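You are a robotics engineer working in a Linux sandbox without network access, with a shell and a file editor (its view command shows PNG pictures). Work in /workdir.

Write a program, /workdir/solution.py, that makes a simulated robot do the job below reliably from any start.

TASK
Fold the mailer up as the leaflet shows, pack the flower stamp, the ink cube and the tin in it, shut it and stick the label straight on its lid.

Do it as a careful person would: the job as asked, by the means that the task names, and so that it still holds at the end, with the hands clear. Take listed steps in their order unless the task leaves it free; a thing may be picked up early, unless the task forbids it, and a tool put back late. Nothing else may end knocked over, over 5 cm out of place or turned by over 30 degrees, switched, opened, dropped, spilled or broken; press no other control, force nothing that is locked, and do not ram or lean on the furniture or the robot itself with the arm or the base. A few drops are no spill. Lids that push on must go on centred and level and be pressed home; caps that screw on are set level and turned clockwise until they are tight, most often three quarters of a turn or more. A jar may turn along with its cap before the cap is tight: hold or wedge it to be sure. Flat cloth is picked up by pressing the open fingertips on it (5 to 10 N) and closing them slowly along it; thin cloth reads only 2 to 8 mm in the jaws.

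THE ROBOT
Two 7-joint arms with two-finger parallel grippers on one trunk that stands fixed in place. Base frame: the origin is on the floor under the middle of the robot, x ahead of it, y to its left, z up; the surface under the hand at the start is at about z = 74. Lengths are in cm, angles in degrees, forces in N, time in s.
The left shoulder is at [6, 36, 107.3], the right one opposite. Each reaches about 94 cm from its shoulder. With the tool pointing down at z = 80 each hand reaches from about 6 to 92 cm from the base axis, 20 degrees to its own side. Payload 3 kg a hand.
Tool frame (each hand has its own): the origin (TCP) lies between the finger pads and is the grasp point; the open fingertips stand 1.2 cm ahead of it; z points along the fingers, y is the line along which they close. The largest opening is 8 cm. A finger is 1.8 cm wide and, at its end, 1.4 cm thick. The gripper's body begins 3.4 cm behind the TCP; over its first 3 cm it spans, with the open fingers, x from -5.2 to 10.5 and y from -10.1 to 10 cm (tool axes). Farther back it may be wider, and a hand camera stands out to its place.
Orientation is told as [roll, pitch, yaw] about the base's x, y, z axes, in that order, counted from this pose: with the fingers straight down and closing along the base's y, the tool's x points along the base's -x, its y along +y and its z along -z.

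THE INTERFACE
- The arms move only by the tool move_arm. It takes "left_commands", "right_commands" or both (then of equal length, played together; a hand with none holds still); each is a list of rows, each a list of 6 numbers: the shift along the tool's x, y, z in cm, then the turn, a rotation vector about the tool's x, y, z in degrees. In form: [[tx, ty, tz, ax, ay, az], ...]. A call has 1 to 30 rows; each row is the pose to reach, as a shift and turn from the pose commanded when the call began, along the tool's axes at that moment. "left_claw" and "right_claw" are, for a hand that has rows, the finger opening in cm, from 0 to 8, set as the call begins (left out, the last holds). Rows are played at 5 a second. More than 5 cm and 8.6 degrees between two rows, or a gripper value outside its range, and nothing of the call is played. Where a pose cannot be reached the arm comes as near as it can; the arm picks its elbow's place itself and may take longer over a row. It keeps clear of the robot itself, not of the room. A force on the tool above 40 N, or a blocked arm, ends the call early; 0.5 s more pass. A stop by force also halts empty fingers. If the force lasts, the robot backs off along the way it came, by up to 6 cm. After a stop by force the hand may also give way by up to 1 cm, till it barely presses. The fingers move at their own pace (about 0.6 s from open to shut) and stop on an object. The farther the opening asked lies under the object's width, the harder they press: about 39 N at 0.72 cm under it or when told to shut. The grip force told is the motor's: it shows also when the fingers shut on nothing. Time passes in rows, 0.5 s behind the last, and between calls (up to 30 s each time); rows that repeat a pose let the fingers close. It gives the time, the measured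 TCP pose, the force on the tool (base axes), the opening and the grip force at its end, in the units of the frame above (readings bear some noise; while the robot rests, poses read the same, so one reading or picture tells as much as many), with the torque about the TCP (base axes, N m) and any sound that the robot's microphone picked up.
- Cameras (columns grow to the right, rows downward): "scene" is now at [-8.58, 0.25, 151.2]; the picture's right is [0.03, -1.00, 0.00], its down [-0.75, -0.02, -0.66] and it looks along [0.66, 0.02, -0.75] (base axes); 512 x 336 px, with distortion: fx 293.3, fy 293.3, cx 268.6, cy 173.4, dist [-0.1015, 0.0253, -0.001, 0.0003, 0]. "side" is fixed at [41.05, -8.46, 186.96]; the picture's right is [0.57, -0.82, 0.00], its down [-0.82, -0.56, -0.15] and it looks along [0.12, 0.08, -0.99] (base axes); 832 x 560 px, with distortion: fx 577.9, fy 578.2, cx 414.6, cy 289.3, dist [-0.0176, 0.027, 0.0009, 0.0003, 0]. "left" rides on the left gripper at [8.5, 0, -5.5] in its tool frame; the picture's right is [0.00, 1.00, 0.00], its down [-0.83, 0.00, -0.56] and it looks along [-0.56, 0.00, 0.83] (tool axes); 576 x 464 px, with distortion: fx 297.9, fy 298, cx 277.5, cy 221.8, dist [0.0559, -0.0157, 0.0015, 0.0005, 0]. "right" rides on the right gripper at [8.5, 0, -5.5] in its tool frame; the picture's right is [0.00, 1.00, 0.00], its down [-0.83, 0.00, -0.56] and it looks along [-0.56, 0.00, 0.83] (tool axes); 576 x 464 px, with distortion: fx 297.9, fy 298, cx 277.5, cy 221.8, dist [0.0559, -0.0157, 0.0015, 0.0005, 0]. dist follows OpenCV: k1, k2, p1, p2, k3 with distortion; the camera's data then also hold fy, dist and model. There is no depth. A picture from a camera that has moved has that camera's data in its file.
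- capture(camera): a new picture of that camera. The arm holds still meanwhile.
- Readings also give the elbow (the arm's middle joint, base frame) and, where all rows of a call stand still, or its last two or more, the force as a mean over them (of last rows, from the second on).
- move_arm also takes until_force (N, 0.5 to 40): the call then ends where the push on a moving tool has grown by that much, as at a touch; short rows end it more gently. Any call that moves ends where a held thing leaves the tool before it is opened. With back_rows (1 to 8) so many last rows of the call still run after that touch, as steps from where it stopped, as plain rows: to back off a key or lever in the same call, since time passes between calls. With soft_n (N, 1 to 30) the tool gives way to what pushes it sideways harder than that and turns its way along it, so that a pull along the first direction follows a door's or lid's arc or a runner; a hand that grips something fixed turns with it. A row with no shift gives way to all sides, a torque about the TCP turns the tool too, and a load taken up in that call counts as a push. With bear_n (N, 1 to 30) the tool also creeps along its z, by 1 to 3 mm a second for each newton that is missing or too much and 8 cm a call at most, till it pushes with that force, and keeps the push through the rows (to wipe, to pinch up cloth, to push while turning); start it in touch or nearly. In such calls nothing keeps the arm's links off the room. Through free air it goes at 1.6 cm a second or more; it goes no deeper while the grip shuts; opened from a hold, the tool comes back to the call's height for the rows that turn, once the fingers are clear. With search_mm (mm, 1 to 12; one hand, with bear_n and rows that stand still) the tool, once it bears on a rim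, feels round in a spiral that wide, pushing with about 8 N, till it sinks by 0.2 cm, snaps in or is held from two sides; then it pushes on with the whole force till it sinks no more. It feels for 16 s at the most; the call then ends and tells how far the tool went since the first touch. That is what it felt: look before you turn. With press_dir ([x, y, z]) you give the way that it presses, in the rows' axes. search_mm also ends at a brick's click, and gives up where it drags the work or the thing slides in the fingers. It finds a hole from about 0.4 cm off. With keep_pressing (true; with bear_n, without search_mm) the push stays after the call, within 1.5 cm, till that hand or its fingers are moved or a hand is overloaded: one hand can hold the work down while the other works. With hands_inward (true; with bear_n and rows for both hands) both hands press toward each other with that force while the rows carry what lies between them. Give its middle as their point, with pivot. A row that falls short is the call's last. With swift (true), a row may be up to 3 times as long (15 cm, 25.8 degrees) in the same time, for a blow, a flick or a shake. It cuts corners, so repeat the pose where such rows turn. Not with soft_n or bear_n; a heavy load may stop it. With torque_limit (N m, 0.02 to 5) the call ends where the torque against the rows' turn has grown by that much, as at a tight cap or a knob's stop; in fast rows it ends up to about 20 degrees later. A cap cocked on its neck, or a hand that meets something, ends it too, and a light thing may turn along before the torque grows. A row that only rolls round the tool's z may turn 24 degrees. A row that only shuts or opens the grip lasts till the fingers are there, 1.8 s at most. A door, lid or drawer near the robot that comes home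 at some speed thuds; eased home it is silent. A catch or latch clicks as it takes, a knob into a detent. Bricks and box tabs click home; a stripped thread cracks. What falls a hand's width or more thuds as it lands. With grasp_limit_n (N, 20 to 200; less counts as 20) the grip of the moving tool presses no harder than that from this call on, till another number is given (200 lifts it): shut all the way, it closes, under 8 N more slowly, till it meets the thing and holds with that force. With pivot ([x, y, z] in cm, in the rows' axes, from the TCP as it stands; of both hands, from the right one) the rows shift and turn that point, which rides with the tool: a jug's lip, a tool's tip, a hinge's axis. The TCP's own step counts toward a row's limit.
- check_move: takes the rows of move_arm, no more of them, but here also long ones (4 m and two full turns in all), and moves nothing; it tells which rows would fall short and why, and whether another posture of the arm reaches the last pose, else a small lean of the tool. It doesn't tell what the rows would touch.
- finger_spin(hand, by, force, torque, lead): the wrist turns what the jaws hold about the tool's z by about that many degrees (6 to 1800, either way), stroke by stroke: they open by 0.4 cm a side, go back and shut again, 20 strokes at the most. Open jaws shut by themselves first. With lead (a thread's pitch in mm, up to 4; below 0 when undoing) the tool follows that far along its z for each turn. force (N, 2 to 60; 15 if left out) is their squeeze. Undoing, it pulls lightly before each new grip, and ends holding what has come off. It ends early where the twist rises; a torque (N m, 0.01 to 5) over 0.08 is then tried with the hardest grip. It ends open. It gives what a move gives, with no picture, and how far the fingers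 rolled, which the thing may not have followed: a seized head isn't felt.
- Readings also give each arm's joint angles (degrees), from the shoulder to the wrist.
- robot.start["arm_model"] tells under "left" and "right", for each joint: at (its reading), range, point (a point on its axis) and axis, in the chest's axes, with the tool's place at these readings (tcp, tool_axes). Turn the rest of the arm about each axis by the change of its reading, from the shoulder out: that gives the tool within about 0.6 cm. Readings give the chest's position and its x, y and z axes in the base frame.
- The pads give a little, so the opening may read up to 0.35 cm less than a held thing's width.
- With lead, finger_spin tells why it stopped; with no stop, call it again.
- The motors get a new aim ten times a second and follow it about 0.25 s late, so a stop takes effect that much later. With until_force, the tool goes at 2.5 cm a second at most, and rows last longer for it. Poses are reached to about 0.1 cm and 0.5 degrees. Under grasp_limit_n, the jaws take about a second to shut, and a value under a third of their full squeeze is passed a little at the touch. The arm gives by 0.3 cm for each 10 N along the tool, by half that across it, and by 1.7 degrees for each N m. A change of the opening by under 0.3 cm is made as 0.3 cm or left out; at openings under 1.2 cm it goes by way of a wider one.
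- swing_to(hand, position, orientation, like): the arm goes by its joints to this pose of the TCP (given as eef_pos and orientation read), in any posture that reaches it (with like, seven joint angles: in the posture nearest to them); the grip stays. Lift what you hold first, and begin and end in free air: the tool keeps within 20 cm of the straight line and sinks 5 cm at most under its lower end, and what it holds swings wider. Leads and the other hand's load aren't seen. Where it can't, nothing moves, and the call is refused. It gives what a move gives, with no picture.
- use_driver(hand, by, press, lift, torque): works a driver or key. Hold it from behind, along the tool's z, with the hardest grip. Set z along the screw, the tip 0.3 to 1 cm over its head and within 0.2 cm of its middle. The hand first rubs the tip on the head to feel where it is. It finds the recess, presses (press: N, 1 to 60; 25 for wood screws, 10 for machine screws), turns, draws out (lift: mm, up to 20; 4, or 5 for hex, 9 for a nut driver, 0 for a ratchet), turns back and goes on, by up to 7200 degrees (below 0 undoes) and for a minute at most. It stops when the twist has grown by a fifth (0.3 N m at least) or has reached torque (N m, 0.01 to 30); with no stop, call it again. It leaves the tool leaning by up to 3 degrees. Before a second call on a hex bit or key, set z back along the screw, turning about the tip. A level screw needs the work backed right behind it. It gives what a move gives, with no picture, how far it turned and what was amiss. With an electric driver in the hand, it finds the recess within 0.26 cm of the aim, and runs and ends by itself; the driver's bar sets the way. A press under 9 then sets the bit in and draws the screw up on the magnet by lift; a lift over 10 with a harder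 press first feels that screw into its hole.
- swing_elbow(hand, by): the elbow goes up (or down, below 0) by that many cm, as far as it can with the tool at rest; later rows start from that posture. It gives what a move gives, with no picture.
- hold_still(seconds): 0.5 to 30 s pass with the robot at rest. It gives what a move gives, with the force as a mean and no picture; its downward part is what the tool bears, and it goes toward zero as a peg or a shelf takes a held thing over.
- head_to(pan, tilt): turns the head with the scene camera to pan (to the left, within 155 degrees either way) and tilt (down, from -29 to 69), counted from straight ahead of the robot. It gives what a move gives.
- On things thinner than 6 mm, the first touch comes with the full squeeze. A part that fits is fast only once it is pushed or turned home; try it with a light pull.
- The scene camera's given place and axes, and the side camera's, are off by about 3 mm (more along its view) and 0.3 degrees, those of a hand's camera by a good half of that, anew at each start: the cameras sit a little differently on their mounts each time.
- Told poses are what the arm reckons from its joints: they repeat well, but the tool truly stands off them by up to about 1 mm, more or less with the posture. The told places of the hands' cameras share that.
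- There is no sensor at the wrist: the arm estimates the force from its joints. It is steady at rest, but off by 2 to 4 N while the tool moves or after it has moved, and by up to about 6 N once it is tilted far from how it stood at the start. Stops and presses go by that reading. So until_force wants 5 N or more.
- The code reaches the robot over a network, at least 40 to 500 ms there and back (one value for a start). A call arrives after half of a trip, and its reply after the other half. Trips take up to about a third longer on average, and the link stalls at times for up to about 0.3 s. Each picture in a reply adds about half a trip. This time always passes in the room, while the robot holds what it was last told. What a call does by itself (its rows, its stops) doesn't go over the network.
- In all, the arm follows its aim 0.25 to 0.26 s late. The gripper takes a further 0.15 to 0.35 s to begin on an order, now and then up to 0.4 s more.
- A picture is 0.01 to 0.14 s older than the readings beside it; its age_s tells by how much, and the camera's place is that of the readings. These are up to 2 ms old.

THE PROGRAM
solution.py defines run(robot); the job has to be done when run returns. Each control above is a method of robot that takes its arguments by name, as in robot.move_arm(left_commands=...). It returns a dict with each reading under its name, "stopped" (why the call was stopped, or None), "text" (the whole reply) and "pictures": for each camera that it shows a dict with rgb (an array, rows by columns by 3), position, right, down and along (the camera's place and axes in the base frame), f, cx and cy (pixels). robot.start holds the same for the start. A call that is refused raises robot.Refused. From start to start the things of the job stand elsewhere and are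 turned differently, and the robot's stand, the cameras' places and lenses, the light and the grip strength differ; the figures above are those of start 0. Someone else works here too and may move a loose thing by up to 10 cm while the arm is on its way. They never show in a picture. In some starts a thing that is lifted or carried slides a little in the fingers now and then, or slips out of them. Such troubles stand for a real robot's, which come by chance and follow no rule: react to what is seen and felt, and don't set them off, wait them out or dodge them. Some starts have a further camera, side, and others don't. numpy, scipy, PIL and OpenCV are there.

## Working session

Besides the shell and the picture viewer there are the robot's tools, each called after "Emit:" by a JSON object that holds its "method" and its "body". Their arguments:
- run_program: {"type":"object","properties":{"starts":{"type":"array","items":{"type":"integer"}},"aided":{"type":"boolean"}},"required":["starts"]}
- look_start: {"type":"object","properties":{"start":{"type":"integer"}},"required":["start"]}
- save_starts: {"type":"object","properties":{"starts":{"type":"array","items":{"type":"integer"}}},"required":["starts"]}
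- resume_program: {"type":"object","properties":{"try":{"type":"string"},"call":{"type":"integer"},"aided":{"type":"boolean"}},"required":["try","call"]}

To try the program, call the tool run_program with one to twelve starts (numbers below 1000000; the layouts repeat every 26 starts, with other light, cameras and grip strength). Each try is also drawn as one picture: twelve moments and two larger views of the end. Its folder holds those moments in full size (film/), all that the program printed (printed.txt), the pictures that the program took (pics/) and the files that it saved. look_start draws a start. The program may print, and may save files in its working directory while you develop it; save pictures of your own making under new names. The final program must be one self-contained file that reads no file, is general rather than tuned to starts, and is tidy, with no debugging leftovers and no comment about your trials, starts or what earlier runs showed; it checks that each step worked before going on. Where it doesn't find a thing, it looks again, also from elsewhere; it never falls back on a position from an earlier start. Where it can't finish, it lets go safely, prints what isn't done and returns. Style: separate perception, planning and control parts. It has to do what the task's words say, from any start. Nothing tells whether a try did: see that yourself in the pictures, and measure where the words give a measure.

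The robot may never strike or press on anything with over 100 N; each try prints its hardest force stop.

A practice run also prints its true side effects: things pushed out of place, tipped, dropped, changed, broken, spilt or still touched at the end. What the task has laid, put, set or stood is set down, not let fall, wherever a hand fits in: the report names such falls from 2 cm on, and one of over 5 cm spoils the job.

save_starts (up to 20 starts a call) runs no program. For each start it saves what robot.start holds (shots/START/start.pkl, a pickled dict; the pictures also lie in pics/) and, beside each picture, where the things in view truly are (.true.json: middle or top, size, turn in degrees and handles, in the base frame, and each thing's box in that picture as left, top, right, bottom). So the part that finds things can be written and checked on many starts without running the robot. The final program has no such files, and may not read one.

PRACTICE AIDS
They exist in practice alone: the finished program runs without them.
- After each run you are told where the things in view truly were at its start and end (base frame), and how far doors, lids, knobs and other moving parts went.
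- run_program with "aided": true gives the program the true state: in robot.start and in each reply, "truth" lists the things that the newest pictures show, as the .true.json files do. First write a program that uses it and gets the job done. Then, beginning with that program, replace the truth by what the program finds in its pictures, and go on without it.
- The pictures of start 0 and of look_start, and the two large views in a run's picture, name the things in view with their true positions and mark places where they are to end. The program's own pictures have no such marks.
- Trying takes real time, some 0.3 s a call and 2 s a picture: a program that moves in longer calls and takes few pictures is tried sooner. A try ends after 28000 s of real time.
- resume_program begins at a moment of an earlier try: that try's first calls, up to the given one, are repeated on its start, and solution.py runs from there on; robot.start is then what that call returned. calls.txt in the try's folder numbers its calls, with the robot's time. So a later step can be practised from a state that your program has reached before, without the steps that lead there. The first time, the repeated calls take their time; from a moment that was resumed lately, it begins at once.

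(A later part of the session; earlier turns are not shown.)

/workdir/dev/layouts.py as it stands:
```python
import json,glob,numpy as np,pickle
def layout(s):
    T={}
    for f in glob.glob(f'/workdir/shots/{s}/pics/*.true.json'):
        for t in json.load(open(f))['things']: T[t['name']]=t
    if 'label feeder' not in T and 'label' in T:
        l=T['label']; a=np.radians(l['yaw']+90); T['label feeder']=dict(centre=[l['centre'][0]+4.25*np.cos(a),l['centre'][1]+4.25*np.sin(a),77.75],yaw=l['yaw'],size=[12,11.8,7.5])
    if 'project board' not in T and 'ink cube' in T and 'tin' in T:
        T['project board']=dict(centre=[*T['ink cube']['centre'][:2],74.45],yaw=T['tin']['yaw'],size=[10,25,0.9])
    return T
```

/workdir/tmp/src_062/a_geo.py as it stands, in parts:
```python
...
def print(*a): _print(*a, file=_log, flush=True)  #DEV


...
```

```bash
cd /workdir; cat src/bc_plan.py src/c_ctrl.py src/d_truth.py
```

```text
# ---------------------------------------------------------------------------
# Planning: where the work is done
# ---------------------------------------------------------------------------

BOARD_SHIFT = 3.8           # little enough to leave the board in its place
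WORK_YAW = -90.0            # the front wall faces the robot
# Zones (x from, to, y from, to) in the blank's frame that the card or the hands need. The hands pass over
# the low board, but not over the feeder. The left half is folded at one place, the rest at a second.
BLANK_ZONES = [(-21.5, 21.5, -6, 6), (-14, 14, -12, 22), (-8, 8, 22, 29.5)]
FIRST_LOW_ZONES = BLANK_ZONES + [(-25.3, -21, -2, 6)]
FIRST_HIGH_ZONES = BLANK_ZONES + [(0, 23, -14, 10), (20, 30, -3, 1)]
SECOND_LOW_ZONES = [(-11, 22, -12, 12)]
SECOND_HIGH_ZONES = [(0, 26, -14, -4), (0, 34, -4, 2.5), (0, 32, 2.5, 12), (0, 19, 12, 16)]
PICKING_ZONES = [(-24.2, 0, -5, 17), (-19.6, 0, -16, 0)]      # a hand that picks here would touch the box
PACKING_ZONES = [(-14, 15, -7, 8)]


def footprint(pose, size):
    ticks = np.linspace(-0.5, 0.5, 9)
    return (pose @ [(size[0] * a, size[1] * b, 0) for a in ticks for b in ticks])[:, :2]


def intrusion(zones, stands, points, margin=1.5):
    """For each stand (x, y, yaw) of the blank, how deep the points come into its zones."""
    stands = np.asarray(stands, float)
    dx, dy = (points[:, k] - stands[..., k, None] for k in (0, 1))
    cos, sin = np.cos(np.radians(stands[..., 2:])), np.sin(np.radians(stands[..., 2:]))
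    x, y = cos * dx + sin * dy, cos * dy - sin * dx
    depths = [np.minimum(np.minimum(x - x0, x1 - x), np.minimum(y - y0, y1 - y)).max(axis=-1) for x0, x1, y0, y1 in zones]
    return np.maximum(np.max(depths, axis=0) + margin, 0)


class Room:
    """What stands round the mailer."""

    def __init__(self, edge, leaflet, board, label):
        self.edge, self.leaflet = edge, leaflet
        self.set_board(board)
        self.feeder = footprint(label @ Pose((0, FEEDER_BEHIND - 1, 0)), np.add(FEEDER_SIZE, (0, 2)))

    def set_board(self, board):
        self.board, self.items = footprint(board, BOARD_SIZE), footprint(board, (0, 17))

    def make_room(self, box):
        """The shift of the board, if one is needed, that frees the blank at `box` and leaves most room for the work."""
        def cramped(shift):
            board = self.board + shift[:2]
            overlap = intrusion(BLANK_ZONES, (*box.p[:2], box.yaw), board, margin=0.3)
            return 20 * overlap + self.rated_places(board)[0][1] + 1.5 * shift.any() + max(self.edge - board[:, 0].min(), 0)

        return min([np.zeros(3)] + [turn(Z, a) @ Y * BOARD_SHIFT for a in range(-60, 61, 20)], key=cramped)

    def crowding(self, box):
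        return sum(intrusion(BLANK_ZONES, (*box.p[:2], box.yaw), points, 1) ** 2 for points in (self.board, self.feeder))

    def places(self):
        return [place for place, _ in self.rated_places(self.board)]

    def rated_places(self, board):
        """The two places that leave the hands most room within their reach, each with how cramped it is."""
        x, y = (grid.ravel() for grid in np.meshgrid(np.arange(38, 54, 0.5), np.arange(-20, 18, 0.5)))
        stands = np.column_stack([x, y, np.full(len(x), WORK_YAW)])

        def over(excess):
            return np.maximum(excess, 0) ** 2

        first = (intrusion(FIRST_LOW_ZONES, stands, board) ** 2 + intrusion(FIRST_HIGH_ZONES, stands, self.feeder) ** 2
                 + 3 * over(41.5 + 0.6 * np.maximum(abs(y) - 8, 0) - x) + 3 * over(x - 49.5 + 0.6 * np.maximum(abs(y + 4) - 7, 0))
                 + 2 * over(self.edge + 7 - x) + over(x + 33 - self.leaflet) + 0.02 * (x - 46) ** 2 + 0.01 * (y + 3) ** 2)
        second = (intrusion(SECOND_LOW_ZONES, stands, board) ** 2 + intrusion(SECOND_HIGH_ZONES, stands, self.feeder) ** 2
                  + 3 * over(39 + 0.4 * np.maximum(abs(y - 2) - 6, 0) - x) + 3 * over(x - 50) + 3 * over(abs(y - 4) - 12)
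                  + 2 * over(self.edge + 7.5 - x) + 0.03 * (x - 47) ** 2 + 0.01 * (y - 1) ** 2)
        self.costs = first.min(), second.min()  #DEV
        return [(flat_pose(*stands[cost.argmin(), :2], TABLE, WORK_YAW), cost.min()) for cost in (first, second)]

    def packing_place(self, box):
        """The place near `box` from which the hand has room to pick the things off the board."""
        stands = np.array([(box.p[0] + dx, box.p[1] + dy, WORK_YAW) for dx in range(-4, 5) for dy in range(-14, 1)])
        x, y = stands[:, :2].T
        cost = (intrusion(PICKING_ZONES, stands, self.items, 1) ** 2 + 3 * intrusion(PACKING_ZONES, stands, self.feeder) ** 2
                + 3 * np.maximum(max(self.edge + 7, 44) - x, 0) ** 2 + 0.005 * ((x - box.p[0]) ** 2 + (y - box.p[1]) ** 2))
        return flat_pose(*stands[cost.argmin(), :2], TABLE, WORK_YAW)

    def way(self, start, goal):
        """Poses by which the blank is drawn from start to goal without sweeping anything along."""
        a, b = vec(*start.p[:2], wrapped(start.yaw, goal.yaw)), vec(*goal.p[:2], goal.yaw)
        shifts = np.arange(-12, 12.1, 2)
        stops = np.array([(a + b) / 2 + (dx, dy, share * (b - a)[2])
                          for dx in shifts for dy in shifts for share in (-0.5, -0.25, 0, 0.25, 0.5)])[:, None]
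        shares = np.linspace(0.125, 1, 8)[:, None]
        ways = np.concatenate([a + (stops - a) * shares, stops + (b - stops) * shares], axis=1)
        leaflet = np.column_stack([np.full(21, self.leaflet), np.linspace(-30, 30, 21)])
        cost = sum(intrusion(BLANK_ZONES, ways, points) ** 2 for points in (self.board, self.feeder, leaflet)).sum(axis=1)
        cost += (np.maximum(max(self.edge + 7, 40) - ways[..., 0], 0) ** 2).sum(axis=1)
        cost += 0.01 * (((stops[:, 0] - (a + b) / 2) * (1, 1, 0.2)) ** 2).sum(axis=1)
        self.costs += (cost.min(),)  #DEV
        return [flat_pose(x, y, TABLE, yaw) for x, y, yaw in ways[cost.argmin()]]


# ---------------------------------------------------------------------------
# Control
# ---------------------------------------------------------------------------

TIP = 1.2                   # from the TCP to the fingertips
PALM = 3.4                  # from the TCP back to the gripper's body
FINGER = 0.9                # half a finger's width
SHOULDER = {'left': vec(6, 36), 'right': vec(6, -36)}
THICK = 1.4                 # a finger's thickness at its end


def standing(pose, opening, height):
    """The pose, raised or lowered till the lowest corner of its fingertips is at that height."""
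    corners = [(x, y, TIP) for x in (-FINGER, FINGER) for y in (-opening / 2 - THICK, opening / 2 + THICK)]
    return pose.shifted((height - (pose @ corners)[:, 2].min()) * Z)


class Arms:
    """Both arms, moved through poses given in the base frame."""

    def __init__(self, robot):
        self.robot = robot
        self.reading = robot.start
        self.calls = 0  #DEV
        self.clicks = 0
        self.adrift = set()     # hands whose aim was read under load, and is to be read anew in free air
        self.pressing = {}      # hand -> the force with which it holds the work down
        self.aim = {hand: self.pose(hand) for hand in OUTWARD}

    def pose(self, hand):
        R = Rotation.from_euler('xyz', self.reading[f'{hand}_orientation'], degrees=True).as_matrix()
        return Pose(self.reading[f'{hand}_eef_pos'], R @ TOOL_DOWN)

    def opening(self, hand):
        return self.reading[f'{hand}_gripper_width']

    def force(self, hand):
        return np.array(self.reading[f'{hand}_wrist_force'])

    def move(self, ways, claws=None, step=4.5, swing=8.0, loaded=False, **options):
        """Plays hand -> list of poses, the n-th poses of both hands reached together. Returns whether
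        it ended at a touch that was asked for or, `loaded`, where the load left the hand."""
        count = max(len(way) for way in ways.values())
        goals = [{hand: way[min(k, len(way) - 1)] for hand, way in ways.items()} for k in range(count)]
        rows, jolts = self._rows(goals, step, swing), 0
        for hand in ways:
            self.pressing.pop(hand, None)
        while rows:
            done, stop = self._play(rows[:30], claws or {}, options)
            if stop == 'touch' or (stop == 'lost' and loaded):
                return True
            jolts += stop is not None
            if stop == 'short' or jolts > 2:
                raise Trouble('a move was cut short')
            if stop == 'jolt':
                for hand, force in list(self.pressing.items()):
                    self.hold_down(hand, force)
            rows = self._rows(rows[done:], min(step, 2.5), swing) if stop else rows[done:]
        return False

    def _rows(self, goals, step, swing):
        rows, now = [], dict(self.aim)
        for goal in goals:
            n = max(rows_needed(now[hand], goal[hand], hand, step, swing) for hand in goal)
            rows += [{hand: between(now[hand], goal[hand], (i + 1) / n, hand) for hand in goal} for i in range(n)]
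            now.update(goal)
        return rows

    def _play(self, rows, claws, options):
        """One call. Returns how many rows are done, and what stopped it: 'touch', 'jolt', 'lost', 'short' or None."""
        call = dict(options)
        for hand in rows[0]:
            shifts = [self.aim[hand].inverse() @ row[hand] for row in rows]
            call[f'{hand}_commands'] = [[*map(float, s.p), *map(float, Rotation.from_matrix(s.R).as_rotvec(degrees=True))]
                                        for s in shifts]
            if hand in claws:
                call[f'{hand}_claw'] = float(claws[hand])
        self.reading = self.robot.move_arm(**call)
        self.calls += 1  #DEV
        text, stopped = self.reading['text'], self.reading['stopped']
        extra = [l for l in text.split('\n') if not l.startswith(('t:', 'left_', 'right_', 'chest', 'head pan', 'left joints allow', 'right joints allow', 'stops so far', 'hardest press')) and 'as was asked' not in l]  #DEV
        extra += [l for l in text.split('\n') if l not in extra and any(w in l.lower() for w in ('click', 'sound', 'hear', 'thud'))]  #DEV
        if extra: print('   >>', self.reading['t'], f'c{self.calls}', [e.replace('the force on the tool passed its limit at', '').replace('(the readings are from after the stop)', '').replace('the commanded pose is now the measured one', '')[:170] for e in extra])  #DEV
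        self.clicks += sum(line.count('click') for line in text.splitlines() if line.startswith('heard'))
        short = 'out of reach' in text
        for hand in rows[0]:
            far = np.linalg.norm(rows[-1][hand].p - self.aim[hand].p) > 2
            self.aim[hand] = rows[-1][hand]
            if stopped or short or 'bear_n' in options:
                self.aim[hand] = self.pose(hand)
                self.adrift.add(hand)
            elif hand in self.adrift and far and np.linalg.norm(self.force(hand)) < 6:
                self.aim[hand] = self.pose(hand)
                self.adrift.remove(hand)
            e = self.aim[hand].inverse() @ self.pose(hand); a = np.degrees(Rotation.from_matrix(e.R).magnitude())  #DEV
            if (np.linalg.norm(e.p) > 0.3 or a > 1.5) and np.linalg.norm(self.force(hand)) < 6 and hand not in self.adrift: print(f'   off {hand[0]} c{self.calls}', self.pose(hand).p - self.aim[hand].p, f'{a:.1f}', np.int32(self.reading[hand + '_joint angles']))  #DEV
        if short or not stopped:
            return len(rows), 'short' if short else None
        row = re.search(r'stopped in row (\d+)', text)
        done = min(int(row.group(1)) if row else len(rows), len(rows)) - 1
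        return done, 'lost' if 'left the tool' in text else 'touch' if 'until_force' in options else 'jolt'

    def go(self, hand, *poses, claw=None, **options):
        return self.move({hand: list(poses)}, None if claw is None else {hand: claw}, **options)

    def shift(self, hand, v, **options):
        return self.go(hand, self.aim[hand].shifted(v), **options)

    def grip(self, hand, opening, **options):
        self.go(hand, self.aim[hand], claw=opening, **options)

    def swing(self, hand, pose, like):
        """Goes to a pose in free air, in the posture nearest to these joint angles. Returns whether it could."""
        angles = Rotation.from_matrix(pose.R @ TOOL_DOWN).as_euler('xyz', degrees=True)
        try:
            self.reading = self.robot.swing_to(hand=hand, position=pose.p.tolist(), orientation=angles.tolist(),
                                               like=[float(angle) for angle in like])
        except self.robot.Refused as e:
            print('   refused', str(e)[:300])  #DEV
            return False
        self.calls += 1  #DEV
        print('   swung', self.reading['t'], self.reading['stopped'], self.reading[hand + '_joint angles'])  #DEV
        self.aim[hand] = self.pose(hand)
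        return not self.reading['stopped']

    def picture(self, camera):
        reply = self.robot.capture(camera=camera)
        self.calls += 1; self.shot = reply  #DEV
        return reply['pictures'][camera]

    def wait(self, seconds):
        self.reading = self.robot.hold_still(seconds=seconds)
        self.calls += 1  #DEV

    def straighten(self, hand):
        """In free air with the fingers down, brings an arm that has wound itself up back to its plain posture."""
        if 12 < abs(self.reading[f'{hand}_joint angles'][4]) < 90:
            before = np.int32(self.reading[hand + '_joint angles'])  #DEV
            self.reading = self.robot.swing_elbow(hand=hand, by=20)
            self.calls += 1; print('   elbow', hand[0], before, np.int32(self.reading[hand + '_joint angles']), self.pose(hand).p - self.aim[hand].p)  #DEV
        pose, joints = self.aim[hand], self.reading[f'{hand}_joint angles']
        if abs(joints[2]) > 60 or abs(joints[4]) > 40:
            toward = -OUTWARD[hand] * heading(pose.p[:2] - SHOULDER[hand])
            self.swing(hand, pose, (toward, -5, 0, 140, 0, 45, toward + OUTWARD[hand] * lean_and_yaw(pose.R, hand)[1]))

    def touch_down(self, hand, depth=1.4):
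        """From a centimetre over a surface, lowers the hand ever more slowly. Returns whether it touched."""
        drops = [0.3, 0.5, 0.65, *np.arange(0.75, depth, 0.04)]
        return self.go(hand, *[self.aim[hand].shifted(-drop * Z) for drop in drops], until_force=5)

    def bear(self, hand, force, rows, **options):
        """Pushes straight down with that force for so many rows."""
        down = [float(v) for v in self.aim[hand].R.T @ -Z]
        self.go(hand, *[self.aim[hand]] * rows, bear_n=force, press_dir=down, **options)

    def hold_down(self, hand, force):
        self.aim[hand] = self.pose(hand)
        self.bear(hand, force, 4, keep_pressing=True)
        self.pressing[hand] = force

    def press_down(self, hand, force):
        """Lowers the fingertips onto what lies a centimetre under them and leaves them pressing."""
        if not self.touch_down(hand, 1.8):
            raise Trouble(f'the {hand} hand felt nothing under it')
        self.hold_down(hand, force)

    def lift_off(self, hand):
        self.shift(hand, 3 * Z)
        self.aim[hand] = self.pose(hand)


NAMES = {'front wall': 'front', 'back wall': 'back', 'lid': 'lid', 'tuck flap': 'tuck'}
for _h in ('left', 'right'):
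    for _a, _b in (('outer wall', 'outer'), ('wall top', 'top'), ('inner wall', 'inner'), ('front ear', 'front ear'), ('back ear', 'back ear'), ('lid wing', 'wing')): NAMES[f'{_h} {_a}'] = f'{_h} {_b}'
def things(r):
    t = r.get('truth') or []
    if isinstance(t, dict): t = t['things']
    return {x['name']: x for x in t}
def short(n): return {'front': 'F', 'back': 'B'}.get(n) or (n if ' ' not in n else n[0].upper() + ''.join(w[0] for w in n.split()[1:]))
class Dev:
    seen = {}
    def mock(self): return type(self.arms.robot).__name__ in ('Mock', 'Rec')
    def true_box(self):
        m = self.arms.robot.T['mailer'] if self.mock() else things(self.arms.reading)['mailer']
        return flat_pose(*m['centre'][:2], 74, m['yaw'])
    def true_item(self, name):
        if not self.mock():
            for t in (things(self.arms.robot.start), things(self.arms.reading)): self.known = {**getattr(self, 'known', {}), **t}
        t = self.arms.robot.T[name] if self.mock() else self.known[name]
        return flat_pose(*t['centre'][:2], t['centre'][2] if name == 'label' else t.get('foot_top_z', (0, 74.9))[1], t['yaw'])
    def true_angles(self):
        for n, t in things(self.arms.reading).items():
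            if n[7:] in NAMES: self.seen[NAMES[n[7:]]] = t['now']
        return self.seen
    def trace(self, tag, hand=None):
        if self.mock(): self.arms.robot.tag = tag; return
        r = self.arms.reading; T = things(r); m = T.get('mailer'); self.true_angles()
        guess = ''
        for n, k, sg in (('front wall', 'front ear', -1), ('back wall', 'back ear', 1)):
            for h in ('right', 'left'):
                e = T.get(f'mailer {h} {k}')
                if m and e and 'mailer ' + n not in T and abs(e['now']) < 4:
                    q = flat_pose(*m['centre'], m['yaw']).inverse() @ e['centre']; guess += f" {n[0]}~{np.degrees(np.arctan2(q[2], sg * q[1] - DEPTH)):.0f}"; break
        if m and T.get('mailer tuck flap', {}).get('now', 0) > 15:
            P = flat_pose(*m['centre'][:2], 74, m['yaw']).inverse(); guess += ' tk' + str((P @ T['mailer tuck flap']['centre'])[1:]) + (f" tip{(P @ (self.arms.pose(hand) @ vec(0, -SIDE[hand] * THICK, TIP)))[1:]}" if hand else '')
        if getattr(self, 'items', 0): guess = ' '.join(f"{n[:3]}{(self.box.inverse() @ T[n]['centre']).round(1)}/{T[n]['tilt']}/{wrapped(T[n]['yaw'] - self.box.yaw):.0f}" for n in ('tin', 'ink cube', 'flower stamp', 'label') if n in T and n in self.items); m = None; T = {}
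        print(f"{r['t']:.0f} {tag}:{guess}", m and f"({m['centre'][0]},{m['centre'][1]},{m['centre'][2] - 74:.1f} {m['yaw']:.0f} {m['tilt']})", ' '.join(f"{short(v)}={T['mailer ' + k]['now']:.0f}" for k, v in NAMES.items() if 'mailer ' + k in T and abs(T['mailer ' + k]['now']) > 1.5),
              *([] if hand is None else [f"| {hand[0]} p={(self.box.inverse() @ self.arms.pose(hand)).p} F={(self.box.R.T @ self.arms.force(hand)).round(1)} w={self.arms.opening(hand)}" + (f" H={self.arms.force(OTHER[hand])[2]:.0f}" if abs(self.arms.force(OTHER[hand])[2]) > 4 else '') + f" q={np.array(r[hand + '_joint angles']).astype(int)}"]))
    shots = 0
    def keep(self, cam):
        r = self.arms.shot; self.shots += 1
        pickle.dump(dict(pic=r['pictures'][cam], truth=r.get('truth'), box=self.box and (self.box.p, self.box.R), angles=dict(self.angles), true_angles=dict(self.seen), correction=(self.correction.p, self.correction.R)), open(f'v{self.shots:02d}_{cam}.pkl', 'wb'))
    def pretend(self):
        self.box = self.true_box(); self.label = self.true_item('label'); self.board = self.true_item('project board')
        self.room = Room(*find_table_span(View(self.arms.robot.start['pictures']['scene'])), self.board, self.label) if 'scene' in self.arms.robot.start.get('pictures', {}) else None
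    def compare(self, free=()):
        T = things(self.arms.shot)
        if 'mailer' not in T: return print('   look', self.shots, self.box.p[:2], f'{self.box.yaw:.1f}', {short(n): round(self.angles[n]) for n in free})
        m = T['mailer']; true = flat_pose(*m['centre'][:2], 74, m['yaw']); e = true.inverse() @ self.box
        for n, t in T.items():
            if n[7:] in NAMES: self.seen[NAMES[n[7:]]] = t['now']
        print('   look', self.shots, 'err', e.p[:2], f'{e.yaw:.1f}', ' '.join(f"{short(n)}={self.angles[n]:.0f}/{self.seen.get(n, -99):.0f}" for n in free))
        if np.linalg.norm(e.p) > 0.45 or abs(e.yaw) > 2: print('   BAD LOOK')
    def compare_item(self, name, item):
        t = things(self.arms.shot).get(name)
        print('   see', self.shots, name, item and (t and ((item.p[:2] - t['centre'][:2]), round(wrapped(item.yaw - t['yaw'], 0, 90), 1)) or item.p), '' if item else t)
    def snap(self, cam, name):
        if self.mock(): return
        self.arms.picture(cam); self.keep(cam); print('   snap', self.shots, name)
    def save(self, stage):
        if self.room is None: return
        f = lambda P: [*P.p.round(3).tolist(), *Rotation.from_matrix(P.R).as_rotvec().round(6).tolist()]
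        open('states.txt', 'a').write(repr((self.arms.calls, stage[:30], dict(box=f(self.box), board=f(self.board), label=f(self.label), correction=f(self.correction), span=(float(self.room.edge), float(self.room.leaflet)), angles={k: round(float(v), 1) for k, v in self.angles.items()}, pressing=self.arms.pressing))) + '\n')
    def restore(self, calls, state):
        g = lambda v: Pose(v[:3], Rotation.from_rotvec(v[3:]).as_matrix())
        self.box, self.board, self.label, self.correction = (g(state[k]) for k in ('box', 'board', 'label', 'correction'))
        self.room = Room(*state['span'], self.board, self.label); self.angles = state['angles']; self.arms.pressing = state['pressing']; self.arms.calls = calls
```

```bash
cd /workdir; cat src/bb_see.py
```

```text
# ---------------------------------------------------------------------------
# Perception
# ---------------------------------------------------------------------------

TABLE = 74.0
BOARD_TOP = TABLE + 0.9
LABEL_HEIGHT = TABLE + 7.5
BOARD_SIZE, FEEDER_SIZE, LABEL_SIZE, STAMP_SIZE = (10.0, 25.0), (12.0, 11.8), (5.6, 8.0), (5.0, 3.2)
FEEDER_BEHIND = 4.25        # from the label's middle to the feeder's
Fit = namedtuple('Fit', 'box angles mismatch')
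PINK, BLUE, GREY = vec(17, 30), vec(-35, 42), vec(-12, 23)      # hues against the table's wood


def ramp(values, low, high):
    return np.clip((values - low) / (high - low), 0, 1)


class View:
    """A picture without lens distortion, in tones that don't depend on the light:
    redness, blueness and brightness, each in per cent over the table's wood."""

    def __init__(self, picture, correction=Pose()):
        left, _, right = np.linalg.svd(np.column_stack([picture['right'], picture['down'], picture['along']]))
        self.pose = Pose(picture['position'], left @ right) @ correction
        self.lens = np.array([[picture['f'], 0, picture['cx']], [0, picture.get('fy', picture['f']), picture['cy']], [0, 0, 1.0]])
        rgb = cv2.undistort(np.float32(picture['rgb']), self.lens, np.float64(picture.get('dist', np.zeros(5))))
        self.rgb = rgb  #DEV
        red, green, blue = np.moveaxis(100 * np.log(cv2.GaussianBlur(rgb, (0, 0), 0.6) + 4), -1, 0)
        self.tones = np.dstack([red - green, blue - green, green])
        table = self.from_above(TABLE, (58, 0), (30, 70), 0.5)[0].reshape(-1, 3)
        wood = table[(table[:, 0] - table[:, 1] > 20) & (table[:, 0] + table[:, 1] < 5) & (table[:, 2] > 400)]
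        if len(wood) < 50:
            raise Trouble('the table is not in view')
        self.tones -= np.median(wood, axis=0)

    def pixels(self, points, pose=None):
        local = (pose or self.pose).inverse() @ points
        return (local / np.maximum(local[..., 2:], 0.1) @ self.lens.T)[..., :2]

    def from_above(self, height, middle, reach, grain):
        """The tones on a level plane, rows along x and columns along y, and the cells' places."""
        xs, ys = (m + np.arange(-r, r, grain) for m, r in zip(middle, np.broadcast_to(reach, 2)))
        places = np.dstack(np.meshgrid(xs, ys, indexing='ij'))
        pixels = np.float32(self.pixels(np.dstack([places, np.full(places.shape[:2], height)])))
        return cv2.remap(self.tones, pixels, None, cv2.INTER_LINEAR, borderValue=(0, 0, -300)), places


def hue_near(tones, hue, tolerance):
    return np.linalg.norm(tones[..., :2] - hue, axis=-1) < tolerance


def card_and_wood(tones):
    """How far each tone is card rather than wood, and whether it is one of the two at all."""
    share = tones[..., :2] @ PINK / (PINK @ PINK)
    astray = tones[..., :2] @ unit((-PINK[1], PINK[0]))
    known = (astray < 11) & (astray > -18) & (tones[..., 2] > -150)
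    return np.float32(ramp(share, 0.2, 0.8)), cv2.erode(np.float32(known), np.ones((3, 3)))


def largest_patch(mask):
    count, labels, stats, _ = cv2.connectedComponentsWithStats(np.uint8(mask))
    return labels == 1 + stats[1:, cv2.CC_STAT_AREA].argmax() if count > 1 else np.zeros_like(mask, bool)


def rectangle(size, middle=(0, 0)):
    return lambda x, y: (abs(x - middle[0]) < size[0] / 2) & (abs(y - middle[1]) < size[1] / 2)


def disc(radius):
    return lambda x, y: np.hypot(x, y) < radius


def best_match(feature, places, inside, around, reach, yaws):
    """Where, and turned how, the feature stands out most within one shape against a larger one.
    Returns the contrast, the place and the yaw."""
    grain = places[1, 0, 0] - places[0, 0, 0]
    ticks = np.arange(-round(reach / grain), round(reach / grain) + 1) * grain
    cells = np.dstack(np.meshgrid(ticks, ticks, indexing='ij'))
    found = []
    for yaw in yaws:
        local = np.moveaxis(cells @ turn(Z, yaw)[:2, :2], -1, 0)
        core, rim = inside(*local), around(*local) & ~inside(*local)
        contrast = cv2.filter2D(np.float32(feature), -1, np.float32(core / core.sum() - rim / rim.sum()),
                                borderType=cv2.BORDER_REPLICATE)
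        found.append((contrast.max(), places[np.unravel_index(contrast.argmax(), contrast.shape)], yaw))
    return max(found, key=lambda match: match[0])


def find_table_span(scene):
    """The x of the table's front edge, and that of the leaflet's foot."""
    tones, places = scene.from_above(TABLE, (62, 0), (47, 40), 0.5)
    xs, (card, known) = places[:, 0, 0], card_and_wood(tones)
    top = np.mean((known > 0) & (tones[..., 2] > -30 - 20 * card), axis=1)
    edge = xs[np.argmax(cv2.blur(top, (1, 9)).ravel() > 0.55)]
    paper = cv2.erode(np.uint8(hue_near(tones, GREY, 10) & (tones[..., 2] > -15)), np.ones((3, 3)))
    wide = (paper.sum(axis=1) > 20) & (xs > edge + 42)
    return edge, xs[np.argmax(wide)] - 1.5 if wide.any() else xs[-1]


def find_board(scene):
    tones, places = scene.from_above(BOARD_TOP, (57, 25), (35, 45), 0.4)
    contrast, place, yaw = best_match(hue_near(tones, BLUE, 14), places, rectangle(BOARD_SIZE),
                                      rectangle(np.add(BOARD_SIZE, 4)), 17, range(0, 180, 4))
    return flat_pose(*place, BOARD_TOP, yaw) if contrast > 0.3 else None


def find_label(view, near=None):
    """The label on its dark feeder, its y pointing away from its free end."""
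    feeder = rectangle((10, 10), (0, FEEDER_BEHIND))
    if near is None:
        tones, places = view.from_above(LABEL_HEIGHT, (57, -35), 33, 0.3)
        contrast, place, yaw = best_match(np.clip(tones[..., 2], -60, 40), places, rectangle(LABEL_SIZE), feeder, 11,
                                          range(-150, -29, 4))
        return flat_pose(*place, LABEL_HEIGHT, yaw) if contrast > 50 else None
    tones, places = view.from_above(LABEL_HEIGHT, near.p[:2], 8, 0.05)
    paper = cv2.morphologyEx(np.uint8(hue_near(tones, GREY, 13) & (tones[..., 2] > 0)), cv2.MORPH_CLOSE, np.ones((9, 9)))
    contrast, place, yaw = best_match(paper, places, rectangle(LABEL_SIZE), rectangle(np.add(LABEL_SIZE, 1)), 6,
                                      near.yaw + np.arange(-12, 12.1, 0.5))
    return flat_pose(*place, LABEL_HEIGHT, yaw) if contrast > 0.6 else None


def find_item(view, name, near, reach):
    """The pose of a thing's top, looked for round a point at the height of that top."""
    tones, places = view.from_above(near[2], near[:2], reach, 0.1)
    red, blue, bright = np.moveaxis(tones, -1, 0)
    lit = bright > -130
    if name == 'tin':
        match = best_match(hue_near(tones, GREY, 13) & (bright > -15), places, disc(1.7), disc(2.8), 3, [0])
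    elif name == 'ink cube':
        match = best_match((blue > 56) & (red > -10) & lit, places, rectangle((3.4, 3.4)), rectangle((4.4, 4.4)), 3.3, range(0, 90, 2))
    else:
        match = best_match((red > 36) & (blue > 0) & (blue < 60) & lit, places, disc(1.1), disc(1.6), 2, [0])
    contrast, place, yaw = match
    if contrast < 0.4:
        return None
    if name == 'flower stamp':
        yaw = max(range(0, 180, 2), key=lambda yaw: edge_strength(view, flat_pose(*place, near[2], yaw), STAMP_SIZE))
    return flat_pose(*place, near[2], yaw)


def edge_strength(view, pose, size):
    """How sharply the tones change across the outline of a level rectangle."""
    ticks, half = np.linspace(-0.8, 0.8, 12), np.divide(size, 2)
    rings = [[(sign * (half[0] + out), t * half[1], 0) for sign in (1, -1) for t in ticks]
             + [(t * half[0], sign * (half[1] + out), 0) for sign in (1, -1) for t in ticks] for out in (-0.2, 0.2)]
    inner, outer = cv2.remap(view.tones, np.float32(view.pixels(pose @ rings)), None, cv2.INTER_LINEAR)
    return np.sqrt(np.linalg.norm(inner - outer, axis=1)).mean()


def find_flat_blank(scene):
    """A first guess at the pose of the flat blank."""
    tones, places = scene.from_above(TABLE, (58, 0), (36, 50), 0.5)
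    card, known = card_and_wood(tones)
    outlines = [np.float32(outline) for _, _, _, outline in PANELS.values()]

    def blank(x, y):
        sheet = np.zeros((130, 130), np.uint8)
        for outline in outlines:
            cv2.fillPoly(sheet, [np.int32(outline * 2 + 65.5)], 1)
        return cv2.remap(sheet, np.float32(x * 2 + 65), np.float32(y * 2 + 65), cv2.INTER_NEAREST) > 0

    contrast, place, yaw = best_match(card * known, places, blank, rectangle((48, 48), (0, 8.5)), 40, range(-180, 180, 5))
    return flat_pose(*place, TABLE, yaw) if contrast > 0.5 else None


class Outline:
    """Compares the card seen in a view with the outline that the mailer would have."""

    def __init__(self, view, box):
        self.view = view
        corners = view.pixels(box @ [(x, y, z) for x in (-26, 26) for y in (-17, 34) for z in (0, 22)])
        size = view.tones.shape[1::-1]
        self.first, last = (np.clip(bound, 0, size).astype(int) for bound in (corners.min(axis=0), corners.max(axis=0)))
        self.card, self.known = card_and_wood(view.tones[self.first[1]:last[1], self.first[0]:last[0]])
        self.pixel = np.linalg.norm(view.pose.p - box.p) / view.lens[0, 0]

    def drawn(self, outlines, camera=None):
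        sheet = np.zeros(np.multiply(self.card.shape, 3), np.uint8)
        for outline in outlines:
            corners = (self.view.pixels(outline, camera) - self.first) * 3 + 1
            cv2.fillPoly(sheet, [np.int32(np.clip(corners, -9000, 9000) * 16)], 255, shift=4)
        return np.float32(cv2.resize(sheet, self.card.shape[::-1], interpolation=cv2.INTER_AREA)) / 255

    def misfit(self, outlines, blur, camera=None):
        """Drawn less seen, smoothed over `blur` cm."""
        misfit = cv2.GaussianBlur((self.drawn(outlines, camera) - self.card) * self.known, (0, 0), max(blur / self.pixel, 0.8))
        return misfit * self.pixel

    def mismatch(self, outlines):
        """The share of the card, drawn or seen close by, that is not both."""
        drawn = self.drawn(outlines)
        near = self.known * (cv2.distanceTransform(np.uint8(drawn < 0.5), cv2.DIST_L2, 3) * self.pixel < 3)
        return np.sum(abs(drawn - self.card) * near) / max(np.sum(np.maximum(drawn, self.card) * near), 1)


def descend(misfit, nudges, spreads, blurs):
    """Least squares from coarse to fine. `spreads` tell how far each value is likely to be from zero."""
    values = np.zeros(len(nudges))
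    for blur in blurs:
        for _ in range(5):
            now = misfit(values, blur)
            slopes = np.array([(misfit(values + nudge, blur) - misfit(values - nudge, blur)) / (2 * nudge.sum())
                               for nudge in np.diag(nudges)])
            weights = np.diag((0.3 / np.asarray(spreads)) ** 2)
            change = -np.linalg.solve(slopes @ slopes.T + weights, slopes @ now + weights @ values)
            values += change
            if np.all(abs(change) < 0.15 * np.asarray(nudges)):
                break
    return values


def mailer_outlines(box, angles):
    return [box @ outline for outline in panel_outlines(angles).values()]


def fit_mailer(views, box, angles, free=(), blurs=(1.5, 0.6, 0.15)):
    """Refines the mailer's pose and the `free` ones of its folds by its outline. Also gives the mismatch that is left."""
    sights = [Outline(view, box) for view in views]

    def state(values):
        folds = {name: angles.get(name, 0) + value for name, value in zip(free, values[3:])}
        return box @ flat_pose(*values[:2], 0, values[2]), {**angles, **folds}

    def misfit(values, blur):
        outlines = mailer_outlines(*state(values))
        return np.concatenate([sight.misfit(outlines, blur).ravel() for sight in sights])

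    box, angles = state(descend(misfit, [0.15, 0.15, 0.5] + [2.0] * len(free), [3, 3, 10] + [25] * len(free), blurs))
    return Fit(box, angles, max(sight.mismatch(mailer_outlines(box, angles)) for sight in sights))


def search_mailer(view, box, angles):
    """The place round `box` at which the mailer's outline fits best, roughly."""
    sight, ticks = Outline(view, box), np.arange(-12, 12.1, 2)
    places = [box @ flat_pose(x, y, 0, yaw) for x in ticks for y in ticks for yaw in (-15, 0, 15)]
    return min(places, key=lambda place: np.sum(sight.misfit(mailer_outlines(place, angles), 0.8) ** 2))


def fit_camera(view, box):
    """The correction of a camera's pose that makes it see the flat blank at `box`."""
    sight, outlines = Outline(view, box), mailer_outlines(box, {})

    def correction(values):
        return Pose(values[:3], Rotation.from_rotvec(values[3:], degrees=True).as_matrix())

    def misfit(values, blur):
        return 3 * sight.misfit(outlines, blur, view.pose @ correction(values)).ravel()

    return correction(descend(misfit, [0.15, 0.15, 0.6, 0.1, 0.1, 0.5], [0.3, 0.3, 0.5, 0.3, 0.3, 0.3], (0.8, 0.15)))
```

```bash
cd /workdir; for s in 45 42; do echo "=== $s"; W=170 ./L2 062 $s | grep -vE "off |swung|elbow|squeeze|mismatch" | sed -E 's/ q=.*//' | head -42; done
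```

```text
=== 45
== survey call 0
   look 3 err [ 0.04 -0.11] 0.1 
correction [-0.07 -0.09 -0.39] [ 0.01  0.14 -0.29]
== clear_board call 6
26 board slid [1.3  3.57 0.  ]: (41.1,-3.2,0.1 -81 0)  | l p=[-32.37   8.79   2.12] F=[ 2.8 -3.   9.4] w=5.98 H=18
   look 5 err [ 0.03 -0.09] 0.1 
board [40.4 30.8 74.9] 72.0 [40.9, 30.8, 74.4] -108.0
== raise_front call 19
34 to front: b~0 (41.1,-3.2,0.1 -81 0) 
60 edge beyond 0.05 floor 0.07: (41.1,-3.2,0.1 -81 0)  | r p=[  5.02 -12.81   1.26] F=[  1.7 -10.3   3.3] w=0.0 H=21
63 36: (41.4,-3.2,0.1 -80 0) F=31 | r p=[  5.04 -11.57   4.55] F=[  1.3 -10.3   4.1] w=0.0 H=20
66 64: (41.4,-3.2,0.1 -80 0) F=57 | r p=[ 5.16 -9.61  6.51] F=[  2.2 -13.1  17.1] w=0.0 H=20
68 behind: (41.4,-3.2,0.1 -80 0) F=27 | r p=[  5.02 -13.26   2.05] F=[-0.3  0.1  0.6] w=0.0 H=21
75 front over: (41.4,-3.2,0.1 -80 0) F=100 | r p=[ 5.35 -5.63  5.61] F=[ 1.3 -1.6  1.2] w=0.0 H=20
86 front up: f~58 b~0 (41.3,-3.2,0.1 -80 0) 
   look 7 err [ 0.   -0.01] 0.2 F=55/100
== place_blank call 38
86 to pinch: f~58 b~0 (41.3,-3.2,0.1 -80 0) 
97 pinched: (38.8,-3.7,0.6 -80 3) F=86 B=2 | r p=[ 5.03 -5.81  5.69] F=[-0.5  0.5  0.4] w=0.16
100 pinched low: (38.8,-3.6,0.1 -80 0) | r p=[ 4.98 -5.77  4.93] F=[-0.  -0.6  1. ] w=0.16
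104 placed: (41.0,-1.5,0.1 -90 0) | r p=[ 5.05 -5.9   4.9 ] F=[ 0.4 -1.2  1.8] w=0.16
   look 8 err [-0.04  0.  ] -0.4 F=55/90
board [40.4 30.8 74.9] 72.0 [40.9, 30.8, 74.4] -108.0
== crease_back call 48
121 pinched: (39.1,-1.7,0.6 -89 4) F=86 B=3 | r p=[ 4.96 -5.83  5.75] F=[ 0.5  0.4 -0.3] w=0.16
124 pinched low: (39.1,-1.7,0.1 -89 0) | r p=[ 4.99 -5.89  4.89] F=[0.7 0.6 1.1] w=0.16
125 placed: (41.1,-1.7,0.1 -90 0) | r p=[ 4.97 -5.75  4.97] F=[0.1 0.3 0.9] w=0.16
135 pressed: (41.1,-1.7,0.1 -90 0)
137 half: (43.0,-1.8,4.7 -89 44) F=61 B=38 lid=5 | r p=[ 5.09 -1.01 13.41] F=[ 2.5 -1.8  0.6] w=0.16 H=11
146 over: (49.4,-1.7,5.5 -90 113) F=12 B=112 | r p=[ 5.   13.39 14.84] F=[-1.1 -0.8  2.1] w=0.16 H=11
152 unpressed: (47.8,-1.6,6.0 -90 77) F=39 B=75
156 down: (41.2,-1.4,0.3 -90 2) F=87 B=51
   look 10 err [0.05 0.03] -0.3 F=38/87 B=52/51 lid=7/-0
== first_half call 68
172 to deep front: (42.8,-1.3,0.1 -88 0) F=41 B=52
190 deep front: b~51 (43.0,-1.3,0.1 -88 0) F=145 Lfe=-9 Rfe=-9 | r p=[ 3.99 -7.05  4.2 ] F=[ 1.1 -2.6  2.9] w=7.94 H=20
193 front done: (43.0,-1.3,0.1 -88 0) F=85 B=52
193 to deep back: (43.0,-1.3,0.1 -88 0) F=85 B=52
203 behind: f~85 b~83 (43.0,-1.3,0.1 -88 0) lid=2 | r p=[ 2.94  9.37 21.01] F=[-2.   0.1  0. ] w=0.0 H=22
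206 B88: f~85 (43.0,-1.3,0.1 -88 0) B=86 | r p=[2.79 8.02 5.56] F=[-1.   0.8  0.6] w=0.0 H=21
207 B120: (43.0,-1.3,0.1 -88 0) F=85 B=121 | r p=[2.85 4.63 5.57] F=[-0.5  1.6 -0.6] w=0.0 H=23
216 deep back: (42.9,-1.3,0.1 -88 0) F=85 B=146 Lbe=-11 Rbe=-11 | r p=[2.76 2.54 4.28] F=[1.7 1.6 4.2] w=0.0 H=20
=== 42
== survey call 0
   look 3 err [ 0.1  -0.14] -0.1 
correction [ 0.12 -0.01 -0.11] [-0.3   0.28 -0.22]
== clear_board call 6
   >> 24.6 c13 ['stopped in row 3 (left hand):  40 N ; ']
   >> 27.3 c15 ['stopped in row 3 (left hand):  40 N ; ']
31 board slid [0.  3.8 0. ]: (41.4,7.4,0.1 -102 0)  | l p=[-42.62  -6.09   2.13] F=[5.8 1.9 8.4] w=5.98 H=19
   look 5 err [ 0.13 -0.15] -0.0 
board [43.2 45.6 74.9] 168.0 [43.9, 46.1, 74.4] -12.0
== raise_front call 23
39 to front: b~0 (41.4,7.4,0.1 -102 0) 
64 edge beyond 0.05 floor 0.05: (41.4,7.4,0.1 -102 0)  | l p=[ -5.03 -12.76   1.28] F=[ -1.5 -10.4   1.5] w=0.0 H=20
67 36: (41.7,7.4,0.1 -103 0) F=30 | l p=[ -5.07 -11.57   4.51] F=[-1.3 -9.2  1.1] w=0.0 H=22
70 64: (41.7,7.4,0.1 -103 0) F=56 | l p=[-5.2  -9.61  6.44] F=[ -2.5 -14.5  15.2] w=0.0 H=21
72 behind: (41.7,7.4,0.1 -103 0) F=26 | l p=[ -5.03 -13.21   2.1 ] F=[ 0.6 -0.8 -1.9] w=0.0 H=23
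79 front over: (41.7,7.4,0.1 -103 0) F=100 | l p=[-5.28 -5.66  5.52] F=[-0.6 -2.5 -2.1] w=0.0 H=22
89 front up: f~57 b~0 (41.7,7.3,0.1 -103 0) 
   look 7 err [ 0.14 -0.2 ] -0.1 F=55/100
== place_blank call 42
89 to pinch: f~57 b~0 (41.7,7.3,0.1 -103 0) 
100 pinched: (39.1,7.9,0.6 -103 4) F=86 B=2 | r p=[ 4.98 -5.78  5.9 ] F=[-0.5  0.4 -1.4] w=0.19
103 pinched low: (39.0,7.9,0.1 -103 0) | r p=[ 4.97 -5.84  4.97] F=[0.  0.  0.3] w=0.19
107 placed: (41.5,6.1,0.1 -90 0) | r p=[ 5.05 -5.85  4.97] F=[ 0.3 -0.1  0.7] w=0.19
   look 8 err [ 0.14 -0.22] -0.3 F=56/90
board [43.2 45.6 74.9] 168.0 [43.9, 46.1, 74.4] -12.0
== crease_back call 52
121 pinched: (39.7,5.8,0.6 -89 3) F=86 B=2 | r p=[ 4.97 -5.83  5.7 ] F=[-0.7  1.4 -2.1] w=0.19
124 pinched low: (39.7,5.8,0.1 -89 0) | r p=[ 4.93 -5.79  4.85] F=[-1.1 -0.1 -0.3] w=0.19
125 placed: (41.4,5.9,0.2 -90 0) | r p=[ 5.   -5.89  4.9 ] F=[-1.1 -0.6 -1.5] w=0.19
138 pressed: (41.5,5.8,0.1 -90 0)
140 half: (43.3,5.7,4.7 -89 43) F=62 B=38 lid=5 | r p=[ 5.13 -1.15 13.32] F=[-0.5 -3.2 -0.3] w=0.19 H=12
150 over: (49.8,5.9,5.5 -90 114) F=11 B=114 | r p=[ 5.02 13.41 14.75] F=[-0.5  0.1  0.6] w=0.19 H=12
155 unpressed: (47.7,5.9,5.9 -90 82) F=34 B=82
159 down: (41.8,6.1,0.3 -90 2) F=88 B=50
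   look 10 err [ 0.07 -0.08] 0.4 F=37/88 B=50/50 lid=9/-0
== first_half call 72
176 to deep front: (43.3,6.3,0.1 -89 0) F=40 B=52
194 deep front: (43.6,6.3,0.1 -88 0) F=146 B=52 Lfe=-10 Rfe=-10 | r p=[ 4.11 -6.92  4.07] F=[-2.1 -2.4  1.8] w=7.9 H=21
197 front done: (43.6,6.3,0.1 -88 0) F=86 B=52
197 to deep back: (43.6,6.3,0.1 -88 0) F=86 B=52
207 behind: f~85 (43.6,6.3,0.1 -88 0) B=84 lid=2 | r p=[ 3.08  9.43 20.81] F=[-2.   1.7  0. ] w=0.0 H=20
209 B88: f~85 (43.6,6.3,0.1 -88 0) B=88 | r p=[3.01 8.12 5.38] F=[-3.2  1.8 -1.4] w=0.0 H=22
```

```bash
cd /workdir; for s in 45 42; do echo "=== $s"; W=170 ./L2 062 $s "back done" | grep -vE "off |swung|elbow|squeeze|mismatch" | sed -E 's/ q=.*//' | head -24; grep -A12 -i "side effect\|pushed out" runs/062_start$s/*.txt | head -5; done; ls runs/062_start45; python3 - <<'E'
import sys; sys.path.insert(0,'dev')
from layouts import layout
for n in range(26):
    L=layout(n)
    print(n, 'M', L['mailer']['centre'][:2], L['mailer']['yaw'], 'B', L['project board']['centre'][:2], L['project board']['yaw'], 'Lb', L['label']['centre'][:2], L['label']['yaw'])
E
```

```text
=== 45
218 back done: f~85 (42.9,-1.3,0.1 -88 0) B=84
223 away: (42.9,-1.3,0.1 -88 0) F=85 B=84
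   look 11 err [ 0.04 -0.07] -0.2 F=85/85 B=88/84 lid=-16/0
== left_half call 91
   >> 232.8 c93 ['stopped in row 7 (right hand):  50 N ; ']
   >> 234.1 c94 ['stopped in row 1 (right hand):  40 N ; ']
   >> 235.3 c95 ['stopped in row 1 (right hand):  40 N ; ']
['line 1628, in run', 'e 1, in <module>', 'line 1593, in left_half', 'line 1065, in hold_flap', 'line 843, in from_aside', 'line 825, in go', 'line 641, in go', 'line 591
== end call 95
=== 42
221 back done: f~87 (43.4,6.3,0.1 -88 0) B=85
226 away: (43.4,6.3,0.1 -88 0) F=86 B=85
   look 11 err [ 0.08 -0.09] -0.2 F=85/86/85 lid=-15/0
== left_half call 96
   >> 236.3 c98 ['stopped in row 7 (right hand):  40 N ; ']
245 at back ear: f~85 b~85 (43.4,6.3,0.1 -88 0)  | l p=[-13.75   4.59   3.06] F=[ 1.1 -0.6 -2.8] w=5.95 H=22
248 60 back ear: f~85 b~85 (41.8,5.0,0.1 -78 0)  | l p=[-10.62  -0.18   3.93] F=[-0.3 -0.5 -3.8] w=5.95 H=21
   >> 250.4 c106 ['stopped in row 10 (right hand):  40 N ; ']
   >> 253.3 c108 ['stopped in row 3 (right hand):  40 N ; ']
263 deep back ear: f~72 (41.5,1.6,0.3 -73 1) B=57 Lbe=35 Lw=2 | l p=[-3.1   2.14  3.88] F=[-15.1  -3.4  -0.3] w=6.23 H=22
265 back ear back: f~73 b~61 (40.9,1.6,0.1 -72 0) Lbe=18 | l p=[-10.26  -0.31   3.93] F=[ 1.6 -0.7 -4.3] w=5.95 H=21
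271 at front ear: f~73 b~61 (40.9,1.6,0.1 -72 0) Lbe=18 | l p=[-10.13  -6.42   3.98] F=[ 0.9 -0.7 -2.7] w=5.95 H=21
274 60 front ear: f~73 b~61 (40.9,1.6,0.1 -72 0) Lbe=18 | l p=[-7.89 -2.06  4.07] F=[ 0.6 -1.8 -2.2] w=5.95 H=21
283 deep front ear: f~77 (40.9,1.5,0.1 -73 0) B=59 Lbe=15 | l p=[-2.07 -2.7   4.21] F=[ 1.3 -0.3 -2.3] w=5.95 H=21
285 front ear back: f~77 b~57 (40.9,1.5,0.1 -73 0) Lbe=15 | l p=[-7.45 -1.77  4.06] F=[ 0.7 -0.2 -0.9] w=5.95 H=21
286 ears done: f~77 b~57 (40.9,1.5,0.1 -73 0) Lbe=15
295 back righted: b~57 (40.9,1.5,0.1 -73 0) F=77 Lbe=15 | l p=[-17.49   4.29  14.54] F=[ 1.5 -1.2 -3.6] w=7.94 H=21
302 front righted: b~59 (40.8,1.5,0.1 -72 0) F=74 Lbe=15 | l p=[-4.07 -8.14 11.1 ] F=[ 0.5  0.2 -1.7] w=5.95 H=19
   look 12 err [ 0.1  -0.12] -0.7 F=85/74 B=55/59 lid=9/0/-1/15
318 edge beyond 0.20 floor 0.09: f~72 b~61 (40.9,1.4,0.1 -72 0)  | l p=[-22.55  -1.02   1.27] F=[-8.6 -1.   0.6] w=0.0 H=20
320 36: f~71 b~61 (40.9,1.4,0.1 -72 0) Lt=11 Li=24 Lbe=15 | l p=[-21.38  -1.08   4.74] F=[-11.8  -0.5   5. ] w=0.0 H=20
324 64: f~69 b~61 (40.9,1.4,0.1 -72 0) Li=65 Lbe=15 | l p=[-18.92  -1.07   6.75] F=[-5.3 -0.9  8.2] w=0.0 H=21
326 behind: f~70 b~61 (40.9,1.4,0.1 -72 0) Li=31 | l p=[-23.05  -1.03   2.17] F=[ 0.1 -0.6 -0.9] w=0.0 H=23
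332 over: f~74 b~56 (40.9,1.4,0.2 -73 1) Lo=2 Lt=10 Li=124 Lbe=11 | l p=[-13.13  -0.97   5.31] F=[-1.3  0.1 -1.1] w=0.0 H=21
calls.txt
film
film.png
log.txt
pics
printed.txt
solution.py
states.txt
v01_scene.pkl
v02_left.pkl
v03_right.pkl
v04_scene.pkl
v05_scene.pkl
v06_scene.pkl
v07_scene.pkl
v08_scene.pkl
v09_scene.pkl
v10_scene.pkl
v11_scene.pkl
0 M [57.5, -1.6] -125.0 B [50.6, 37.9] 25.0 Lb [63.3, -33.8] -69.0
1 M [60.8, -3.3] -19.0 B [59.9, 41.8] 34.0 Lb [59.7, -28.0] -90.0
2 M [51.3, 3.3] -80.0 B [52.7, 35.0] 116.0 Lb [61.3, -33.6] -73.0
3 M [59.7, -8.3] -177.0 B [54.2, 20.8] 47.0 Lb [59.7, -48.0] -90.0
4 M [54.6, -9.7] -95.0 B [58.8, 27.0] 152.0 Lb [62.4, -38.6] -98.0
5 M [54.8, -21.4] -13.0 B [55.4, 19.2] -115.0 Lb [59.8, -49.3] -66.0
6 M [49.6, 0.3] -91.0 B [57.2, 39.7] -142.0 Lb [63.3, -27.2] -63.0
7 M [40.9, 0.2] -105.0 B [48.0, 36.3] 42.0 Lb [47.6, -30.3] -107.0
8 M [49.5, -3.4] -72.0 B [49.3, 24.0] 95.0 Lb [58.1, -37.4] -94.0
9 M [43.2, 7.6] -64.0 B [43.8, 32.5] -77.0 Lb [52.8, -28.7] -84.0
10 M [54.7, 5.3] -77.0 B [64.0, 37.0] -91.0 Lb [66.1, -26.6] -113.0
11 M [43.7, -7.0] -127.0 B [61.0, 19.5] 106.0 Lb [53.5, -49.6] -68.0
12 M [49.5, 3.7] 138.0 B [60.3, 27.5] 60.0 Lb [53.0, -34.8] -59.0
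13 M [44.7, 11.9] -105.0 B [46.0, 42.7] 77.0 Lb [54.0, -21.4] -111.0
14 M [44.8, -5.2] -59.0 B [47.0, 29.4] 110.0 Lb [51.3, -36.6] -110.0
15 M [50.8, -3.1] -69.0 B [70.3, 32.4] -31.0 Lb [64.8, -33.9] -74.0
16 M [41.3, 7.2] -102.0 B [43.8, 42.6] -12.0 Lb [45.3, -25.3] -67.0
17 M [56.3, 11.9] -147.0 B [66.4, 42.0] 132.0 Lb [65.2, -26.1] -105.0
18 M [47.8, 5.1] -96.0 B [57.2, 34.0] 123.0 Lb [59.1, -28.0] -71.0
19 M [41.1, -3.2] -81.0 B [39.5, 27.9] -109.0 Lb [44.8, -35.8] -74.0
20 M [44.2, -1.1] -26.0 B [50.9, 37.6] 127.0 Lb [55.4, -30.2] -114.0
21 M [49.6, -4.2] -116.0 B [63.6, 28.7] -84.0 Lb [56.0, -31.4] -108.0
22 M [56.2, -0.7] -118.0 B [56.2, 22.2] 86.0 Lb [72.1, -39.9] -57.0
23 M [40.3, 1.4] -90.0 B [43.1, 41.7] -163.0 Lb [48.9, -21.9] -106.0
24 M [54.4, -13.2] -32.0 B [43.7, 22.2] -179.0 Lb [57.7, -40.4] -120.0
25 M [50.1, -3.6] -84.0 B [52.3, 32.8] -62.0 Lb [55.3, -38.5] -76.0
```

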